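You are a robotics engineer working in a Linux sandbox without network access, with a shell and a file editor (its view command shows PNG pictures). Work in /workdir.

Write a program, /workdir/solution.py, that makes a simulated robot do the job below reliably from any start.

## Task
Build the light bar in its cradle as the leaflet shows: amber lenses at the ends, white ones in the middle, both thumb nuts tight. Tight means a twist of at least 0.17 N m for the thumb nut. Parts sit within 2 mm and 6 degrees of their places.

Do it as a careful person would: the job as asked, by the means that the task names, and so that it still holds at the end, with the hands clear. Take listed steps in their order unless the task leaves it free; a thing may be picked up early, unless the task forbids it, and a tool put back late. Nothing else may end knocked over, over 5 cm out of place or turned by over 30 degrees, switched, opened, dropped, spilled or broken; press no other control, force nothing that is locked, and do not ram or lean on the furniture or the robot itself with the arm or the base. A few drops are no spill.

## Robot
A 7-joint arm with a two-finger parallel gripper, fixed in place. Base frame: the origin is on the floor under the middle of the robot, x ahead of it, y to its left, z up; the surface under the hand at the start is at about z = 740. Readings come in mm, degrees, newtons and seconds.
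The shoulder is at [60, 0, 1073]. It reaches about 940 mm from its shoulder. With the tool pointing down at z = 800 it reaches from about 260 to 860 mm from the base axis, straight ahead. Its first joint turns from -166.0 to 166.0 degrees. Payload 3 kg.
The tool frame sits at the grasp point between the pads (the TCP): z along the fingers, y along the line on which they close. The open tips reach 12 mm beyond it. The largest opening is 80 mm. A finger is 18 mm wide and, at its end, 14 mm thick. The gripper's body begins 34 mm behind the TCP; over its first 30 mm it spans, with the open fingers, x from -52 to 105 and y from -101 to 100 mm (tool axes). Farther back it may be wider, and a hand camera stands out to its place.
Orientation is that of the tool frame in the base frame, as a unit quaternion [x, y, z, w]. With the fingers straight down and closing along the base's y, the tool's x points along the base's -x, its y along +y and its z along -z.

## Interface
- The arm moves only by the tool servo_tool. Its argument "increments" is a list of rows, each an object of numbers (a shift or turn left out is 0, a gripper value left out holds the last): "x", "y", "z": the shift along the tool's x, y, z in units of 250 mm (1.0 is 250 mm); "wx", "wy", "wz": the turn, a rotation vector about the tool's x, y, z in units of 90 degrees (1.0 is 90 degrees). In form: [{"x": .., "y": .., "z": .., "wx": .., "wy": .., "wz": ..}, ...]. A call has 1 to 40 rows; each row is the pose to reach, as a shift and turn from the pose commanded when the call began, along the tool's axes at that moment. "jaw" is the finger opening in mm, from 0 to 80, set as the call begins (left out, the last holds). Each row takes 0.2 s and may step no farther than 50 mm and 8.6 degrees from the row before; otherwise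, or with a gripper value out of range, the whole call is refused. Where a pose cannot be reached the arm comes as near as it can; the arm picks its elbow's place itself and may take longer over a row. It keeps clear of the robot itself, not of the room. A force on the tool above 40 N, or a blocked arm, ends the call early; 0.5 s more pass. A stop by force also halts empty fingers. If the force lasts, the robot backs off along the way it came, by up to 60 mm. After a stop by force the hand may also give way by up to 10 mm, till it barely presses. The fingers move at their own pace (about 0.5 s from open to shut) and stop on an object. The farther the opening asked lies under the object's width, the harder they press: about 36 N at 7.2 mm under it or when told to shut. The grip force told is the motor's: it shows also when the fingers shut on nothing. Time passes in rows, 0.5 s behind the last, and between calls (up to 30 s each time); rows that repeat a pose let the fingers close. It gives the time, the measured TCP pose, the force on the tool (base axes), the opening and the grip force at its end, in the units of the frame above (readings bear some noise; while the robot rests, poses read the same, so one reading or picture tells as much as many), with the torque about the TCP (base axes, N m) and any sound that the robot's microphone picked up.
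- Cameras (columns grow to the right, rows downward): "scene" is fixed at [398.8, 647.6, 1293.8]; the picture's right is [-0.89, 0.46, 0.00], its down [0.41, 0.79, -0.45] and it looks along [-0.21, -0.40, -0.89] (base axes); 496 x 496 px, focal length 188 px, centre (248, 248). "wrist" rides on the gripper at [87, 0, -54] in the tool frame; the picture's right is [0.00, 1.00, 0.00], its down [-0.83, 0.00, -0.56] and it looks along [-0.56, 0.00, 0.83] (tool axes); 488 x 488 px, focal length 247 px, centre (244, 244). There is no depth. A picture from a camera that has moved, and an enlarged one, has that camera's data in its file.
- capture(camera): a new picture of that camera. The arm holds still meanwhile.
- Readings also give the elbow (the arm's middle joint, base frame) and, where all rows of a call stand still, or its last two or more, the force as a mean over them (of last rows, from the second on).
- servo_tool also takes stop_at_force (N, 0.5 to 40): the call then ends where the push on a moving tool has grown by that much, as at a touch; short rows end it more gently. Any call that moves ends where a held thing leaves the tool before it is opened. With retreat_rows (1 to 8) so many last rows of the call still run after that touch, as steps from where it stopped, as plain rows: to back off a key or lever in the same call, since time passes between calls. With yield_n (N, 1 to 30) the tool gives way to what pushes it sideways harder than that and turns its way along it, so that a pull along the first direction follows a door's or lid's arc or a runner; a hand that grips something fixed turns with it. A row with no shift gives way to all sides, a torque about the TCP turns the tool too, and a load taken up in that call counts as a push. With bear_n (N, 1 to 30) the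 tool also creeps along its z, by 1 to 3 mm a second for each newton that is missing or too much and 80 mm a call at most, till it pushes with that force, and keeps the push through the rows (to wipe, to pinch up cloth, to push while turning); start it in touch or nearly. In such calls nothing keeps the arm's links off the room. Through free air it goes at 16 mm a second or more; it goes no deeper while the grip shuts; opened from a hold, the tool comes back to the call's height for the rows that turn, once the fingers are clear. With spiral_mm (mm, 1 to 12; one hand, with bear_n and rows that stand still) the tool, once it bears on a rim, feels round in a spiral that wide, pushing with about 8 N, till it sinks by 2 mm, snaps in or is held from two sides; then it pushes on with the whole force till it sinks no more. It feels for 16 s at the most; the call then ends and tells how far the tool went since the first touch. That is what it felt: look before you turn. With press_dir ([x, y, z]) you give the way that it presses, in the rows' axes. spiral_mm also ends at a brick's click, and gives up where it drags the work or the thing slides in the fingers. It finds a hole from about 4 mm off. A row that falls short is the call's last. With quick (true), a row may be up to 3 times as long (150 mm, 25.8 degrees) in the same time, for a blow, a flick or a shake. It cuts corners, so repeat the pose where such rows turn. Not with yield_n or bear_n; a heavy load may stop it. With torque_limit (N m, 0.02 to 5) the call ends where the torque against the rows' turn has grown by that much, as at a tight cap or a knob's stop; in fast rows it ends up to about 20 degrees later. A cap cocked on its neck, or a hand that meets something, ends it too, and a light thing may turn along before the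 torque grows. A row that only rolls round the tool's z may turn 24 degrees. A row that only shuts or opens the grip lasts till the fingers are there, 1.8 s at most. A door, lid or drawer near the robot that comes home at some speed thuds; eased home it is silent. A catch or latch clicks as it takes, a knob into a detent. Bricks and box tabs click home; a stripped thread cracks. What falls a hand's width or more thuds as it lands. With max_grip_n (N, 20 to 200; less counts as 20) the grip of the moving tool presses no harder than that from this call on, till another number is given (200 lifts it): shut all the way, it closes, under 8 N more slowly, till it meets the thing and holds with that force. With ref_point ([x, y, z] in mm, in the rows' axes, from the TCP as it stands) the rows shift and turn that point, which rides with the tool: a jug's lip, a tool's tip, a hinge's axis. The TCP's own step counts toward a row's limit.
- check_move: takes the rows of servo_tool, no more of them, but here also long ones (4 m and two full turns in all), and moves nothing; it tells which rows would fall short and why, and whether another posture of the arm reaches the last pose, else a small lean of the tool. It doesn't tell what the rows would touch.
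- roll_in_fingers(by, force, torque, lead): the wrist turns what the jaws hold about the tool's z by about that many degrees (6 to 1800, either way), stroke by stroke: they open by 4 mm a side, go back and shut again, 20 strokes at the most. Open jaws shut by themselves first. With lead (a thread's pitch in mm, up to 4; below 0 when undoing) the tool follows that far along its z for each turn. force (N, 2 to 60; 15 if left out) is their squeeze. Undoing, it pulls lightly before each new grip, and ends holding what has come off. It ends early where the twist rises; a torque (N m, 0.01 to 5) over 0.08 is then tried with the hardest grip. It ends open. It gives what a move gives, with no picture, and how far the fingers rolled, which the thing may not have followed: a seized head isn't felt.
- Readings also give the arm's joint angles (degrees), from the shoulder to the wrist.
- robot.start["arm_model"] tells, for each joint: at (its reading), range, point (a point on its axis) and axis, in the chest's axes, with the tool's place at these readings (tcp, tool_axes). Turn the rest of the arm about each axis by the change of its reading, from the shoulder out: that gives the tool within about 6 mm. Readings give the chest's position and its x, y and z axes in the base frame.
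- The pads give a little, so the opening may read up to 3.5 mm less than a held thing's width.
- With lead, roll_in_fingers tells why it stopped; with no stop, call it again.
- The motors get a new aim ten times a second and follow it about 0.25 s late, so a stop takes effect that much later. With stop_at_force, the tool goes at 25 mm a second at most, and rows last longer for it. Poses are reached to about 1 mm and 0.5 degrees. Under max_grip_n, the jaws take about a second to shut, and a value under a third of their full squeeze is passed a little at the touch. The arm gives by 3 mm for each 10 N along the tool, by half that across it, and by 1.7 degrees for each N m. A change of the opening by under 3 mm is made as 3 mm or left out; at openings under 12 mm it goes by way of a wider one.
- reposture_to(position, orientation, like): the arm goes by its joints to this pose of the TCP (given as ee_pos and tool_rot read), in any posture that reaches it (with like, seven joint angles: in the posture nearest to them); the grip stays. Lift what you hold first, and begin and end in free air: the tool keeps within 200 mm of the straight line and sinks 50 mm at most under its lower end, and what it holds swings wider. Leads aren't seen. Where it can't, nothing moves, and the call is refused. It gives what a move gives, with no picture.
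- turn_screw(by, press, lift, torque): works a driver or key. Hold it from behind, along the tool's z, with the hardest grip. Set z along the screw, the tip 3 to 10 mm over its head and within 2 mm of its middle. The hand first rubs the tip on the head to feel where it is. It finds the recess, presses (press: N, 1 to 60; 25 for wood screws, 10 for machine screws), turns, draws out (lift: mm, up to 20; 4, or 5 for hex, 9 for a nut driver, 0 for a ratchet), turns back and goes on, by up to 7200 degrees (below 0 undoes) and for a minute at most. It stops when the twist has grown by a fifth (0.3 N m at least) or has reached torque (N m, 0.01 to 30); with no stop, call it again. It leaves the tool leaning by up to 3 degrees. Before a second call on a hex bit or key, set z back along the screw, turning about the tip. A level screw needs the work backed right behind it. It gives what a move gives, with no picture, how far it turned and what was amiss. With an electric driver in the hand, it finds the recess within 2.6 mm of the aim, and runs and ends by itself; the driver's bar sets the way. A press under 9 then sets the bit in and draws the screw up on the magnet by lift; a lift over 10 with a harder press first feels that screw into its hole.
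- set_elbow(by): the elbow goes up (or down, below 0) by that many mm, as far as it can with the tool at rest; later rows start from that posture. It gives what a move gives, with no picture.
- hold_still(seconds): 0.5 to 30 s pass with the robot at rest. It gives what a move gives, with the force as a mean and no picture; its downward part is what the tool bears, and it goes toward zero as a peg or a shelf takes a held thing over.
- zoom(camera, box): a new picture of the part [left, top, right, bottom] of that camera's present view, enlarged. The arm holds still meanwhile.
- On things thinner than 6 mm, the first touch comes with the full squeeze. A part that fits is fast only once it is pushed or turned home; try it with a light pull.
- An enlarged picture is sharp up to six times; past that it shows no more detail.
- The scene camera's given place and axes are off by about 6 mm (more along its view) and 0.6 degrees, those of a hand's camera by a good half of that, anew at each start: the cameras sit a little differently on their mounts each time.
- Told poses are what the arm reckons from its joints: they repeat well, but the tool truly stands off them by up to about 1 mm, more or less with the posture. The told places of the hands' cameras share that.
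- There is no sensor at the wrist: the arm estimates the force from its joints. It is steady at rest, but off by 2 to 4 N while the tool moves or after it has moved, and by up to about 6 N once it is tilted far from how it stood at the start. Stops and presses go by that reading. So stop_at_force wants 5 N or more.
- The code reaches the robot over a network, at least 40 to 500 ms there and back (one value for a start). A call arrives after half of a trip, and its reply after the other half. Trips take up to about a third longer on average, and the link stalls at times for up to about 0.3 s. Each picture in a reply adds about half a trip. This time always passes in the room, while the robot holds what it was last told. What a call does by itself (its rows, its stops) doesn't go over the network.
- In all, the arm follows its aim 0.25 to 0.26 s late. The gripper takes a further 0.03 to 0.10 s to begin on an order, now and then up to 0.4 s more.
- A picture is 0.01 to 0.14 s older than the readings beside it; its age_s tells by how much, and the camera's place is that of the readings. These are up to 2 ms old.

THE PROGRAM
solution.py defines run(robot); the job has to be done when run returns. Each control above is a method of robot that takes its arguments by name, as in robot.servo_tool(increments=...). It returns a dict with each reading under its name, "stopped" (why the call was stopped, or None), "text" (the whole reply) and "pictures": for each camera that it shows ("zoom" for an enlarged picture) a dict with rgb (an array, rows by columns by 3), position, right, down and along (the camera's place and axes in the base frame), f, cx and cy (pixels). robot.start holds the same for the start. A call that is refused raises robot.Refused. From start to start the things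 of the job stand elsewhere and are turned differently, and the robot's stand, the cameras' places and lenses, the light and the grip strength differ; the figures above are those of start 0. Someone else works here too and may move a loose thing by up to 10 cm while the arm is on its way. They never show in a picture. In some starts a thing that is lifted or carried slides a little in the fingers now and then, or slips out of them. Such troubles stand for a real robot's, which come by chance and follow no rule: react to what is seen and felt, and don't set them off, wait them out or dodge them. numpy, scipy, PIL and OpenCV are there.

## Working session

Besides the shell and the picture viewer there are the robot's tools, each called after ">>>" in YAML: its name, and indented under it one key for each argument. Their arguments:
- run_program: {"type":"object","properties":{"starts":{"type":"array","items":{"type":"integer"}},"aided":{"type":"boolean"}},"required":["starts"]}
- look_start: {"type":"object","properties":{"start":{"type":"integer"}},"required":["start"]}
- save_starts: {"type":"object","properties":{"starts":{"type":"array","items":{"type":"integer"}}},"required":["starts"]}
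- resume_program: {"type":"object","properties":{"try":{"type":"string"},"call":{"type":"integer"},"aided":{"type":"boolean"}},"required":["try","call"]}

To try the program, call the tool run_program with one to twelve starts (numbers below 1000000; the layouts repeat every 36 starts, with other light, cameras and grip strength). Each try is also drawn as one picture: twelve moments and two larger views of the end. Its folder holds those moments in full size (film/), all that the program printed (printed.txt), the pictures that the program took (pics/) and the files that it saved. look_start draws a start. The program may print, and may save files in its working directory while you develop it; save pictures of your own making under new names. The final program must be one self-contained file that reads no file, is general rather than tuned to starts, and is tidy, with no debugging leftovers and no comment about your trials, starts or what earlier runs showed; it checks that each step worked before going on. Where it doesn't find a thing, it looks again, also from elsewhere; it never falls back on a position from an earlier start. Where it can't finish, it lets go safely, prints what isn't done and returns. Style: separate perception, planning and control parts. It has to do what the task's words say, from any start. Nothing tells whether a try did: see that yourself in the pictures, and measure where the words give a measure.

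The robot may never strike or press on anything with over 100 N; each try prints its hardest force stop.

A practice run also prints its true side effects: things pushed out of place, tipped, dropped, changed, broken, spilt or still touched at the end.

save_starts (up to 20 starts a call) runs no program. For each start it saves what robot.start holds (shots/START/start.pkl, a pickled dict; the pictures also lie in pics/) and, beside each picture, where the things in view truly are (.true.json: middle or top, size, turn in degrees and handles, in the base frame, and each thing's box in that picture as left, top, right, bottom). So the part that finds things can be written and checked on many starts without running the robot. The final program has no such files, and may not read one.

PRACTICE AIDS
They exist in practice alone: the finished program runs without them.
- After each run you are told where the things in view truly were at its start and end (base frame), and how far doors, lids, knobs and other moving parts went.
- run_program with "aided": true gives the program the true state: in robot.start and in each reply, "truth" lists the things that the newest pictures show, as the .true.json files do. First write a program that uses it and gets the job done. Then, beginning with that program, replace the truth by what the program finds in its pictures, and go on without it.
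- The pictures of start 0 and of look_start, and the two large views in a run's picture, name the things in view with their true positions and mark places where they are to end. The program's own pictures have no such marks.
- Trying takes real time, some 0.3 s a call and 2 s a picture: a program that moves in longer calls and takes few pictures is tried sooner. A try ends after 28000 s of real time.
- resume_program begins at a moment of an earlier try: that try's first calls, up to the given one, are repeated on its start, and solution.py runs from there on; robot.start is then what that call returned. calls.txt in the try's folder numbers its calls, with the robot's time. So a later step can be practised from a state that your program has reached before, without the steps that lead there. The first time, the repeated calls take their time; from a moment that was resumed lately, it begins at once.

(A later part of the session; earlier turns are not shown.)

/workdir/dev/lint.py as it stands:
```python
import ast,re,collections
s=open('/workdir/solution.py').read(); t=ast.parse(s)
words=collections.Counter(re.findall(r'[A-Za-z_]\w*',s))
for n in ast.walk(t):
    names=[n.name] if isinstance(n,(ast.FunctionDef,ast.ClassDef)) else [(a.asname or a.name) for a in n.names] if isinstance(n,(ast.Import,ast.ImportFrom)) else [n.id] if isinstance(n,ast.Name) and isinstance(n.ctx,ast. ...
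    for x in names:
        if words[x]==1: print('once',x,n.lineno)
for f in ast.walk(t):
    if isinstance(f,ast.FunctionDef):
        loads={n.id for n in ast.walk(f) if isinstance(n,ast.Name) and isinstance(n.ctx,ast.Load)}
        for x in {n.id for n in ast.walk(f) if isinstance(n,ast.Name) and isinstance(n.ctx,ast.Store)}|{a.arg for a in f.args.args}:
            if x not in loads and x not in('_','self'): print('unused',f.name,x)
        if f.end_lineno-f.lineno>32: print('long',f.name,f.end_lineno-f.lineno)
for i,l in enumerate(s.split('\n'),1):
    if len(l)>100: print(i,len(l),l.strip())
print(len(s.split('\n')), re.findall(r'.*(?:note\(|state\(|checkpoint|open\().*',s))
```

```bash
cd /workdir; for s in 88 93; do tail -4 runs/032_start$s/log.txt | cut -c1-60,150-260; done; grep -B7 -A14 'not seen' runs/032_start89/log.txt | grep -v 'bench\|stray' | cut -c1-150; grep '!! not in\|look again\|no appr\|sound\|refused\|out of reach' runs/032_*/log.txt | cut -c1-130; sed -n '1085,1096p' solution.py
```

```text
[284 p105] placed [ 0.39 -0.39  0.06  0.23  0.27  0.  ] 0.64
[286 p105] roll ['ee_pos: [561.9, -87.5, 823.4]', 'force: [0 'fingers rolled: 0.0', 'strokes: 2', 'stopped: the twist at the wrist rose to the torque asked for']
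[287 p106] placed [ 0.36 -0.38 -0.01  0.    0.05 -0.  ] 0.72
[289 p106] == end real 1272
[357 p127] placed [-0.3  -0.82 -0.23 -0.25 -0.07 -0.  ] 0.73
[359 p127] roll ['ee_pos: [461.9, -135.4, 823.0]', 'force: [: 0.1', 'fingers rolled: 1.0', 'strokes: 2', 'stopped: the twist at the wrist rose to the torque asked for']
[360 p128] placed [-0.21 -0.73 -0.4  -0.02 -0.11 -0.  ] 0.71
[362 p128] == end real 1408
[57 p26] placed [-0.59 -0.31  0.12  0.    0.18  0.  ] 0.9 151
[57 p26] == driver block t 117.2 real 326
[60 p27] look [-0.17 -0.25  0.15  0.02 -0.02  0.09] 0.96 55
[60 p27] grasp [414.8  287.32] 457 leans [-0. -0.] 58 7 False
[62 p27]     shut [414.3, 288.1, 758.0] F [0.2, -0.2, 0.8] w 43.7 37.7 
[64 p28] held [-0.27  0.1  -4.51  0.14  1.74  0.09] 0.39 51
[64 p28] held [ -6.45  -0.67 -10.5    0.77  10.54   1.2 ] 0.41 52
[65 p28] !! trouble the part is not seen in the fingers
[65 p28] !! park [361.87 290.15 739.73]
[67 p29] held [-8.85  2.2  -3.63 -2.95  1.03 -2.46] 0.33 49
[67 p29] held [-10.75   3.6   -1.45  -3.38   1.52  -3.03] 0.33 49
[73 p30] look [-1.44  0.97  0.14 -0.04  0.03 -0.18] 0.96 55
[73 p30] grasp [361.26 291.99] 420 leans [ 0. -0.] 58 7 False
[75 p30]     shut [361.4, 292.7, 757.6] F [-0.9, 0.5, 0.1] w 43.7 37.0 
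[77 p31] held [ 0.03  0.56 -0.2   0.09 -0.01 -0.25] 0.91 55
[77 p31] bar [-0.32 -0.34  6.24  0.   -0.    0.02] 0.94 41
[78 p31]     in [432.1, 362.0, 787.5] F [-0.6, 0.4, 2.9] w 43.7 37.0 stopped in row 9: 
[79 p32] held [-0.05 -0.02  0.02  0.01  0.04  0.01] 0.88 55
[79 p32] seated [-0.53  0.58 -0.12 -0.08  0.14  0.17]
[81 p33] placed [-0.38  0.44  0.06  0.05  0.03  0.21] 0.97 55
[81 p33] == LED module at -97 mm t 157.3 real 367
[84 p34] look [ 0.42  0.01 -0.49 -0.03  0.04 -0.07] 0.96 46
runs/032_start101/log.txt:[190 p74] !! no approach True [159.79 707.34 739.96  -0.01  -0.    54.66]
runs/032_start89/log.txt:[126 p48] !! no approach True [338.63 653.4  740.     0.     0.    89.8 ]
runs/032_start92/log.txt:[58 p26] !! no approach True [542.84 512.89 740.06  -0.02  -0.02 102.44]
runs/032_start93/log.txt:[57 p25] !! not in
runs/032_start97/log.txt:[124 p48] !! no approach True [333.87 406.44 739.78   0.01  -0.03  20.54]
runs/032_start99/log.txt:[45 p22] !! not in
            if fit.support > 0.6:
                x, y, *_, yaw = twist(inverse(base.pose) @ fit.pose) / 2
                seat = seat @ pose(x, y, yaw=yaw)
        return seat

    def measure_placed(self, picture, step):
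        """How a placed part sits against its place on the bar; None if it is not seen there."""
        seat = self.seated(step).pose
        others = [self.cradle, *(self.seated(other) for other in self.done if other is not step)]
        fit = match_widely(picture, step.kind.shape, seat, (2, 2, 4, 2, 2, 3), faces_of(others))
        note('placed', twist(inverse(seat) @ fit.pose), round(fit.support, 2), fit.pieces)  #DEV
        if (fit.seen and fit.support > PLAINLY
```

```bash
cd /workdir && cat dev/mk.sh && head -c 400 src/50_kin.py | cat -A | head -10 && tail -c 300 src/40_bench.py | cat -A | tail -6
```

```text
#!/bin/sh
# mk.sh final | mk.sh [extra tail files]
cd /workdir
if [ "$1" = final ]; then cat src/*.py | grep -v '#DEV$' > solution.py; else cat src/*.py dev/tail.py "$@" > solution.py; fi
python3 -m py_compile solution.py && rm -rf __pycache__
$
# ======================================================================================$
# Planning$
# ======================================================================================$
$
SWINGS = 0, 15, -15, 30, -30  # of the elbow, from upright$
# Boxes are (x0, x1, y0, y1, z0, z1). Those of the hand are one half of it, in the tool frame.$
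BODY_BOXES = np.array([(-24, 24, 0, 101, -64, -34), (-5others))$
        note('placed', twist(inverse(seat) @ fit.pose), round(fit.support, 2), fit.pieces)  #DEV$
        if (fit.seen and fit.support > PLAINLY$
                and right_colour(picture, step.kind, fit.pose, faces_of(others))):$
            return inverse(seat) @ fit.pose$
        return None$
```

```bash
cd /workdir && sed -i '1i\\' src/50_kin.py && dev/mk.sh final && python3 dev/lint.py; wc -l solution.py; sed -n 1,520p solution.py
```

```text
once run 2133
once __str__ 1241
unused likely_poses score
2142 []
2141 solution.py
"""Build the four-spot light bar in its cradle.

Units are mm, degrees and newtons. A pose is a 4 x 4 matrix. A part's frame sits in the
middle of its underside, with x along the finished bar and z up.
"""
import itertools
from contextlib import suppress
from dataclasses import dataclass, field
from functools import cache, cached_property, lru_cache

import cv2
import numpy as np
from scipy import ndimage
from scipy.optimize import least_squares
from scipy.spatial import cKDTree
from scipy.spatial.distance import cdist
from scipy.spatial.transform import Rotation

TABLE_Z = 740.0


class Trouble(Exception):
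    """A step did not work; it may be tried again."""


class Stuck(Exception):
    """The job cannot go on."""


# ======================================================================================
# Geometry
# ======================================================================================

def rotation(vector):
    """Rotation matrix of a rotation vector in degrees."""
    return cv2.Rodrigues(np.radians(np.asarray(vector, float)))[0]


def pose(x=0.0, y=0.0, z=0.0, roll=0.0, pitch=0.0, yaw=0.0):
    """Pose from a shift and a rotation vector."""
    result = np.eye(4)
    result[:3, :3] = rotation([roll, pitch, yaw])
    result[:3, 3] = x, y, z
    return result


def twist(frame):
    """The six numbers from which pose() would build this frame."""
    return np.r_[frame[:3, 3], Rotation.from_matrix(frame[:3, :3]).as_rotvec(degrees=True)]


def inverse(frame):
    return np.linalg.inv(frame)


def transform(frame, points):
    return np.asarray(points, float) @ frame[:3, :3].T + frame[:3, 3]


def wrap(angle, period=360.0):
    return (angle + period / 2) % period - period / 2


def heading(frame):
    """Turn about the vertical, read from the y axis so that it suits parts and the tool."""
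    return float(np.degrees(np.arctan2(-frame[0, 1], frame[1, 1])))


def lean(frame):
    """Angle between the frame's z axis and straight up."""
    return float(np.degrees(np.arccos(np.clip(frame[2, 2], -1, 1))))


def gap(first, second):
    """Level distance between two frames."""
    return float(np.linalg.norm(first[:2, 3] - second[:2, 3]))


def angle_between(first, second):
    cosine = (np.sum(first[:3, :3] * second[:3, :3]) - 1) / 2
    return float(np.degrees(np.arccos(np.clip(cosine, -1, 1))))


def raised(frame, height):
    return pose(z=height) @ frame


def unit(vectors):
    return vectors / (np.linalg.norm(vectors, axis=-1, keepdims=True) + 1e-12)


class Shape:
    """What a camera can see of a body: short edge pieces, round sides, and opaque faces.

    Least is the share of its edges that a picture must show for the body to count as seen.
    """

    def __init__(self, piece=9.0, least=0.45):
        self.piece, self.least = piece, least
        self.edges = np.zeros((0, 2, 3))
        self.faces = np.zeros((0, 4, 3))
        self.rods = []

    def line(self, start, end, margin=1.0):
        start, end = np.array(start, float), np.array(end, float)
        length = np.linalg.norm(end - start)
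        if length >= 2 * margin + 2:
            count = max(1, round((length - 2 * margin) / self.piece))
            stops = np.linspace(margin, length - margin, count + 1)
            points = start + np.outer(stops / length, end - start)
            self.edges = np.r_[self.edges, np.stack([points[:-1], points[1:]], 1)]
        return self

    def loft(self, *rings, rounded=0.0):
        """Join level rectangles; rounded corners show no edge."""
        loops = ring_corners(rings)
        for loop, side in itertools.product(loops, range(4)):
            self.line(loop[side - 1], loop[side], 1.0 + rounded)
        if not rounded:
            for start, end in zip(loops[:-1].reshape(-1, 3), loops[1:].reshape(-1, 3)):
                if start[2] != end[2]:
                    self.line(start, end)
        return self._skin(loops)

    def round_corners(self, radius, half_x, half_y, bottom, top):
        """The upright edges of a box, which show only in its outline."""
        self.rods += [(radius, bottom, top, x * (half_x - radius), y * (half_y - radius), True)
                      for x, y in itertools.product((-1, 1), repeat=2)]
        return self

    def hide(self, *rings):
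        """Like loft, but with no edges to look for."""
        return self._skin(ring_corners(rings))

    def solid(self, *rings, rounded=0.0):
        """A loft that is closed at both ends."""
        return self.loft(*rings, rounded=rounded).panel(rings[0]).panel(rings[-1])

    def panel(self, outline):
        self.faces = np.r_[self.faces, ring_corners([outline])]
        return self

    def circle(self, radius, z, x=0.0, y=0.0, count=8):
        angles = np.arange(count) * 2 * np.pi / count
        outward = np.c_[np.cos(angles), np.sin(angles), 0 * angles]
        along = np.cross([0, 0, 1], outward) * np.sqrt(0.14 * radius)
        middles = outward * (radius - 0.02) + [x, y, z]
        self.edges = np.r_[self.edges, np.stack([middles - along, middles + along], 1)]
        return self

    def rod(self, radius, bottom, top, x=0.0, y=0.0):
        self.rods.append((radius, bottom, top, x, y, False))
        angles = np.arange(12) * np.pi / 6
        loop = 0.97 * radius * np.c_[np.cos(angles), np.sin(angles), 0 * angles]
        return self._skin(np.array([loop + [x, y, bottom], loop + [x, y, top]]))

    def _skin(self, loops):
        turned = np.roll(loops, 1, axis=1)
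        quads = np.stack([loops[:-1], turned[:-1], turned[1:], loops[1:]], 2)
        self.faces = np.r_[self.faces, quads.reshape(-1, 4, 3)]
        return self

    def edges_from(self, eye):
        """All edge pieces, with the outlines of the round sides as seen from this point."""
        outlines = Shape(self.piece)
        for radius, bottom, top, x, y, corner in self.rods:
            towards = np.arctan2(eye[1] - y, eye[0] - x)
            distance = np.hypot(eye[0] - x, eye[1] - y)
            for side in (-1, 1) if distance > 2 * radius else ():
                angle = towards + side * np.arccos(radius / distance)
                out_x, out_y = radius * np.cos(angle), radius * np.sin(angle)
                if not corner or min(out_x * x, out_y * y) >= 0:
                    ends = np.array([(x + out_x, y + out_y, z) for z in (bottom, top)])
                    # A corner's outline is drawn towards the eye, out of its sharp-edged box.
                    outlines.line(*ends + corner * (eye - ends) * radius / distance)
        return np.r_[self.edges, outlines.edges]


def ring(half_x, half_y, z, x=0.0):
    """A level rectangle as (x0, x1, y0, y1, z)."""
    return x - half_x, x + half_x, -half_y, half_y, z


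def ring_corners(rings):
    return np.array([[(x0, y0, z), (x1, y0, z), (x1, y1, z), (x0, y1, z)]
                     for x0, x1, y0, y1, z in rings], float)


def hidden(points, eye, faces):
    """Which of the points have one of the (flat, convex) faces between them and the eye."""
    if not len(faces):
        return np.zeros(len(points), bool)
    rays, corners = points - eye, faces - eye
    normals = unit(np.cross(corners[:, 2] - corners[:, 0], corners[:, 3] - corners[:, 1]))
    depths = np.einsum("fk,fk->f", normals, corners[:, 0])
    behind = (rays @ normals.T - depths) * np.sign(depths) > 0.05
    walls = np.cross(corners, np.roll(corners, -1, axis=1)) * np.sign(depths)[:, None, None]
    inside = (rays @ walls.reshape(-1, 3).T).reshape(len(points), len(faces), 4).min(2) > 0
    return (behind & inside).any(1)


# ======================================================================================
# The kit
# ======================================================================================

STUD_X = 137.0
SPOTS_X = (-97.0, -45.0, 45.0, 97.0)
BRIDGE = 54.0  # width of the cover between its middle windows
CRADLE_FLOOR = 6.3
STUD_TOP = 73.0
THREAD = 6.5  # how far a thumb nut runs down from where it first rests on its stud
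PITCH = 1.0
NUT_TORQUE = 0.21
ENDS = (-1, 1)


def cradle_shape():
    shape = Shape(17).solid(ring(174.6, 41.6, 0), ring(174.6, 41.6, 6))
    for end in ENDS:
        wall, lip, back, nose = end * 150.4, end * 153.9, end * 160.4, end * 120.4
        shape.solid((wall, back, -38.4, 38.4, 6), (wall, back, -38.4, 38.4, 13),
                    (lip, back, -38.4, 38.4, 18))
        for side in ENDS:
            shape.solid((nose, wall, side * 28.4, side * 38.4, 6),
                        (nose, wall, side * 28.4, side * 38.4, 13),
                        (nose, wall, side * 31.9, side * 38.4, 18))
    return shape


def sink_shape():
    shape = Shape(14).solid(ring(150, 28, 0), ring(150, 28, 23.5), rounded=1)
    shape.loft(ring(119, 22, 24), rounded=1)
    for end in ENDS:
        shape.rod(2.95, 27, 61, end * STUD_X).rod(2.95, 62, 72, end * STUD_X)
        shape.circle(2.0, STUD_TOP, end * STUD_X)
        for x, y in (0, end * 17), *((spot + end * 16, 0) for spot in SPOTS_X):
            shape.circle(1.5, 24, x, y, count=12).hide(*((x - 1.4, x + 1.4, y - 1.4, y + 1.4, z)
                                                         for z in (24.8, 30)))
    return shape


def driver_shape():
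    shape = Shape().solid(ring(18, 22, 0), ring(18, 22, 26)).loft(ring(15, 11, 26.1))
    for end, z in itertools.product(ENDS, (-0.1, 26.1)):
        shape.circle(1.8, z, y=end * 17)
    return shape


def module_shape():
    shape = Shape().solid(ring(20, 20, 0), ring(20, 20, 10)).loft(ring(8, 8, 14.1))
    for end, z in itertools.product(ENDS, (-0.1, 10.1)):
        shape.circle(1.8, z, x=end * 16)
    return shape.panel(ring(12, 12, 12.5))


def reflector_shape():
    profile = ((21, 0), (21, 17), (18.5, 17), (17.5, 16),
               (17.5, 11.5), (12.3, 3), (12.3, 1.5), (13.8, 0))
    shape = Shape().loft(*(ring(half, half, z) for half, z in profile), rounded=2)
    return shape.round_corners(3, 21, 21, 0, 17).hide(ring(13.8, 13.8, 0), ring(21, 21, 0))


def lens_shape():
    shape = Shape().solid(ring(21, 21, 4.9), ring(21, 21, 12.2), ring(20.2, 20.2, 13), rounded=2)
    shape.solid(ring(15.35, 15.35, 0), ring(17, 17, 2), rounded=2)
    shape.round_corners(3, 21, 21, 4.9, 12.2).hide(ring(17, 17, 2), ring(17, 17, 4.9))
    return shape.circle(16.4, 13, count=16).circle(14.9, 13, count=12)


def block_shape():
    shape = Shape(7, least=0.37)
    for shoulder, face in (2, 0), (33, 35):
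        shape.solid(ring(11, 24, shoulder), ring(10, 22, face), rounded=3.5)
        shape.loft(ring(5, 5, face), rounded=1)
    return shape.round_corners(4, 11, 24, 2, 33).hide(ring(11, 24, 2), ring(11, 24, 33))


def cover_shape():
    shape = Shape(14).loft(ring(150, 28, 37)).panel(ring(150, 28, 37))
    for x in SPOTS_X:
        shape.loft(ring(18, 18, 37, x))
    for end in ENDS:
        shape.circle(3.7, 37, end * STUD_X).line((-150, end * 28, 0), (150, end * 28, 0))
    return shape.hide(ring(150, 28, 0), ring(150, 28, 37))


def nut_shape():
    shape = Shape(5).rod(11.95, 0, 11.5).circle(11.95, 0.5, count=24).circle(11.45, 12, count=24)
    for z in 0, 12:
        shape.circle(4.4, z, count=12).panel(ring(8, 8, z))
    return shape


def leaflet_shape():
    """A board that leans back by 30 degrees; the space under it counts as solid."""
    board = (-210, 0, 3), (210, 0, 3), (210, 148.5, 260), (-210, 148.5, 260)
    shape = Shape(25).hide((-210, 210, 0, 190, 3), (-210, 210, 148.5, 155, 260))
    for side in range(4):
        shape.line(board[side - 1], board[side])
    return shape


def rig_shape():
    """The test rig that stands on the bench next to the work place, seen from the cradle."""
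    return Shape().hide((-640, -532, 118, 245, 0), (-640, -532, 118, 245, 75),
                        (-640, -545, 145, 245, 140), (-640, -545, 244, 245, 141))


@dataclass(frozen=True, eq=False)
class Kind:
    """A sort of part. Patches are (colour, x, y, half x, half y) on its top, later ones on top.

    Hue is the vivid colour of most of its surface, if it has one.
    """
    name: str
    shape: Shape
    size: tuple
    symmetry: float
    grip_z: float
    patches: tuple
    hue: str = ""

    @property
    def radius(self):
        return np.hypot(*self.size[:2]) / 2

    @property
    def long(self):
        return self.size[0] > 100

    @cached_property
    def sides(self):
        """A frame in the middle of each side that it can lie on, z inward; the underside first."""
        turns = (0, 0), (0, 90), (0, -90), (90, 0), (-90, 0), (180, 0)
        frames = [pose(0, 0, self.size[2] / 2, *turn) for turn in turns[:1 if self.long else 6]]
        return [frame @ pose(z=-abs(frame[:3, 2]) @ self.size / 2) for frame in frames]


CRADLE = Kind("cradle", cradle_shape(), (350, 84, 18), 180, 0, (
    ("dull", 0, 0, 110, 34), *(("blue", end * 155, 0, 4, 36) for end in ENDS),
    *(("blue", end * 136, side * 33.5, 14, 4) for end in ENDS for side in ENDS)))
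LEAFLET = Kind("leaflet", leaflet_shape(), (420, 10, 260), 360, 0, ())
RIG = Kind("test rig", rig_shape(), (1280, 0, 0), 360, 0, ())
SINK = Kind("heat sink", sink_shape(), (300, 56, 24), 180, 16, (
    ("white", 0, 0, 117, 20), *(("black", end * 136, 0, 13, 27) for end in ENDS)))
DRIVER = Kind("driver block", driver_shape(), (36, 44, 26), 180, 18, (
    ("blue", 0, 0, 17, 21), (None, 0, 0, 18, 13), ("neutral", 0, 0, 13, 9)), "blue")
MODULE = Kind("LED module", module_shape(), (40, 40, 14), 180, 14, (
    ("dim", 0, 0, 28, 28), (None, 0, 0, 23, 23), ("white", 0, 0, 18, 18), (None, 0, 0, 10, 10),
    ("yellow", 0, 0, 6, 6)))
REFLECTOR = Kind("reflector", reflector_shape(), (42, 42, 17), 90, 14, (
    ("plain", 0, 0, 30, 30), (None, 0, 0, 24, 24), ("ridge", 0, 0, 21, 21),
    (None, 0, 0, 18, 18), ("dim", 0, 0, 6, 6)))
AMBER_LENS = Kind("amber lens", lens_shape(), (42, 42, 13), 90, 16.5, (
    ("dull", 0, 0, 29, 29), (None, 0, 0, 24, 24), ("amber", 0, 0, 20, 20)), "amber")
WHITE_LENS = Kind("white lens", lens_shape(), (42, 42, 13), 90, 16.5, (
    ("dim", 0, 0, 29, 29), (None, 0, 0, 24, 24), ("white", 0, 0, 20, 20),
    ("neutral", 0, 0, 7, 7)))
BLOCK = Kind("end block", block_shape(), (22, 48, 35), 180, 26, (
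    ("plain", 0, 0, 25, 38), (None, 0, 0, 18, 31),
    ("grey", 0, 0, 10, 22), (None, 0, 0, 6, 6), ("black", 0, 0, 2.5, 2.5)))
COVER = Kind("window cover", cover_shape(), (300, 56, 37), 180, 31, (
    ("plain", 0, 0, 168, 46), (None, 0, 0, 158, 36),
    ("black", 0, 0, 149, 27), *((None, x, 0, 19, 19) for x in SPOTS_X)))
NUT = Kind("thumb nut", nut_shape(), (24, 24, 12), 15, 14, (
    ("dull", 0, 0, 20, 20), (None, 0, 0, 15, 15), ("yellow", 0, 0, 8, 8),
    (None, 0, 0, 4, 4)), "yellow")
ODDMENT = Kind("unknown thing", Shape(), (30, 30, 8), 15, 0, (
    ("plain", 0, 0, 46, 46), (None, 0, 0, 36, 36), ("odd", 0, 0, 7, 7)))
REVERSIBLE = BLOCK, NUT  # alike at both ends
LOOSE_KINDS = SINK, DRIVER, MODULE, REFLECTOR, AMBER_LENS, WHITE_LENS, BLOCK, COVER, NUT

TIP_REACH = 12.3


def hand_shape(opening):
    """The fingers and the palm in the tool frame; only the pads' edges are looked for."""
    shape = Shape(5).hide(ring(20, 100, -35), ring(32, 100, -100))
    for side in ENDS:
        inner, seam, outer = (side * (opening / 2 + depth) for depth in (0, 9.4, 14.35))
        near, far = side * (opening / 2 + 1), side * (opening / 2 + 8)
        for x, z in (8.8, 9.4), (8.8, -5.6), (-8.8, -5.6):
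            shape.line((x, near, z), (x, far, z))
        for y in seam, outer:
            shape.line((8.8, y, 9.4), (8.8, y, -5.6))
        shape.hide((-9.5, 9.5, inner, outer + side, 10.2), (-9.5, 9.5, inner, outer + side, -6.3))
        knuckle = side * (opening / 2 + 28)
        shape.hide((-10, 10, near, outer + 3 * side, -5), (-11, 11, far, knuckle, -22),
                   (-11, 11, far, knuckle, -45))
    return shape


# ======================================================================================
# Perception
# ======================================================================================

TOLD_MOUNT = pose(86.65, 0, -52.75, pitch=-34.23) @ pose(yaw=90)
SURE = 0.75  # quality of a sighting, by edges and colours together, that leaves no doubt
FAIR = 0.38  # least quality of a sighting
FAINT = 0.26  # least quality of a sighting that is kept for want of a better one
PLAINLY = 0.56  # share of its edges that a part must show to count as seen in its place
STANDING = (2, 2, 1, 0.3, 0.3, 2)  # doubt in the pose of a part that was seen on the table


class Picture:
    """A picture with its camera. For the wrist camera, mount is its true pose on the tool."""

    def __init__(self, data, mount=None, opening=None, table_tint=None):
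        self.rgb = np.asarray(data["rgb"], np.float32)
        self.focal = data["f"]
        self.centre = np.array([data["cx"], data["cy"]]) - 0.5
        self.camera = pose(*data["position"])
        axes = np.c_[data["right"], data["down"], data["along"]]
        self.camera[:3, :3] = Rotation.from_matrix(axes).as_matrix()
        self.screen = np.zeros((0, 4, 3))
        self.data, self.opening, self.table_tint = dict(data, rgb=self.rgb), opening, table_tint
        if mount is not None:
            self.tool = self.camera @ inverse(TOLD_MOUNT)
            self.screen = transform(self.tool, hand_shape(opening).faces)
            self.camera = self.tool @ mount

    @property
    def eye(self):
        return self.camera[:3, 3]

    def project(self, points):
        local = (points - self.eye) @ self.camera[:3, :3]
        return self.centre + self.focal * local[..., :2] / np.maximum(local[..., 2:], 1e-3)

    def ray(self, pixel):
        return unit(self.camera[:3, :3] @ np.r_[pixel - self.centre, self.focal])

    def shows(self, points, faces=()):
        """Which points are inside the picture and hidden by neither the hand nor the faces."""
        pixels = self.project(points)
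        inside = ((pixels > 2) & (pixels < np.array(self.rgb.shape[1::-1]) - 3)).all(1)
        return inside & ~hidden(points, self.eye, np.concatenate([self.screen, *faces]))

    def sample(self, pixels, image=None):
        image = self.rgb if image is None else image
        flat = pixels.reshape(-1, pixels.shape[-2], 2).astype(np.float32)
        values = cv2.remap(image, flat, None, cv2.INTER_LINEAR, borderMode=cv2.BORDER_REPLICATE)
        return values.reshape(pixels.shape[:-1] + image.shape[2:])

    @property
    def colours(self):
        return colour_maps(self)


@dataclass
class Match:
    """A fitted pose, the share of the visible edge pieces that were found, and its certainty."""
    pose: np.ndarray
    support: float = 0.0
    pieces: int = 0
    information: np.ndarray = field(default_factory=lambda: np.zeros((6, 6)))
    seen: bool = False

    @property
    def evidence(self):
        return max(self.support - 0.25, 0) * self.pieces


def scan_edges(picture, ends, normals, reach):
    """For each piece and each offset across it: the nearest edge's offset and its clearness."""
    offsets = np.arange(-reach, reach + 1.0)
    along = ends[:, :1] + np.linspace(0, 1, 16)[:, None] * (ends[:, 1:] - ends[:, :1])
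    profiles = picture.sample(along[:, :, None] + offsets[:, None] * normals[:, None, None]).mean(1)
    slope = np.linalg.norm(ndimage.gaussian_filter1d(profiles, 0.9, axis=1, order=1), axis=2)
    before, after = np.roll(slope, 1, axis=1), np.roll(slope, -1, axis=1)
    noise = np.clip(3.5 * np.percentile(slope, 25), 0.8, 2.5)
    peaks = (slope > before) & (slope >= after) & (slope > noise)
    peaks &= slope > 0.3 * ndimage.maximum_filter1d(slope, 7, axis=1)
    peaks[:, [0, -1]] = False
    places = offsets + 0.5 * (before - after) / np.minimum(before - 2 * slope + after, -1e-6)
    nearest = ndimage.distance_transform_edt(~peaks, (1e4, 1), False, True)[1]
    clearness = peaks * slope ** 2 / (slope ** 2 + 2 * noise ** 2)
    return np.take_along_axis(places, nearest, 1), np.take_along_axis(clearness, nearest, 1)


def match_once(picture, shape, start, prior, spread, scatter, faces):
    """Slide the projected edges onto those of the picture, from many starts near this pose."""
    edges = shape.edges_from(transform(inverse(start), picture.eye))
    placed = transform(start, edges)
    seen = picture.shows(placed.reshape(-1, 3), [transform(start, shape.faces), *faces])
    ends = picture.project(placed)
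    keep = seen.reshape(-1, 2).all(1) & (np.linalg.norm(ends[:, 1] - ends[:, 0], axis=1) > 0.7)
    if keep.sum() < 6:
        return Match(start)
    edges, ends = edges[keep], ends[keep]
    normals = unit(ends[:, 1] - ends[:, 0]) @ np.array([[0, 1], [-1, 0]])
    nudged = [picture.project(transform(start @ pose(*step), edges)) for step in 0.01 * np.eye(6)]
    jacobian = 100 * np.einsum("pnk,nk->np", (np.array(nudged) - ends).mean(2), normals)
    reach = int(np.clip(2.5 * scatter * np.linalg.norm(jacobian * spread, axis=1).max(), 3, 70)) + 5
    places, clearness = scan_edges(picture, ends, normals, reach)

    rows, pull, stiffness = np.arange(len(edges)), twist(inverse(start) @ prior), 1 / spread ** 2
    steps = np.random.default_rng(0).normal(size=(250 if scatter else 1, 6)) * spread * scatter
    steps[0] = 0
    for width in 4, 3, 2, 1.5, 1, 1, 0.8, 0.8:
        shifts = steps @ jacobian.T
        columns = np.clip(np.rint(shifts).astype(int) + reach, 0, 2 * reach)
        found = places[rows, columns]
        weights = clearness[rows, columns] * np.exp(-0.5 * ((found - shifts) / width) ** 2)
        information = (weights[:, None] * jacobian.T) @ jacobian
        wanted = (weights * found) @ jacobian + stiffness * pull
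        steps = np.linalg.solve(information + np.diag(stiffness), wanted[..., None])[..., 0]
    best = np.argmax(weights.sum(1) - 0.3 * ((steps - pull) ** 2) @ stiffness)
    support = weights[best].mean()
    return Match(start @ pose(*steps[best]), support, len(edges), information[best],
                 support > shape.least and len(edges) >= 10)


def match(picture, shape, guess, spread, faces=()):
    """Fit a shape to a picture. Spread is the doubt in the guess, along and about its axes."""
    result = Match(guess)
    for scatter in 1.0, 0.4, 0.0:
        result = match_once(picture, shape, result.pose, guess, np.array(spread, float),
                            scatter, faces)
    return result
```

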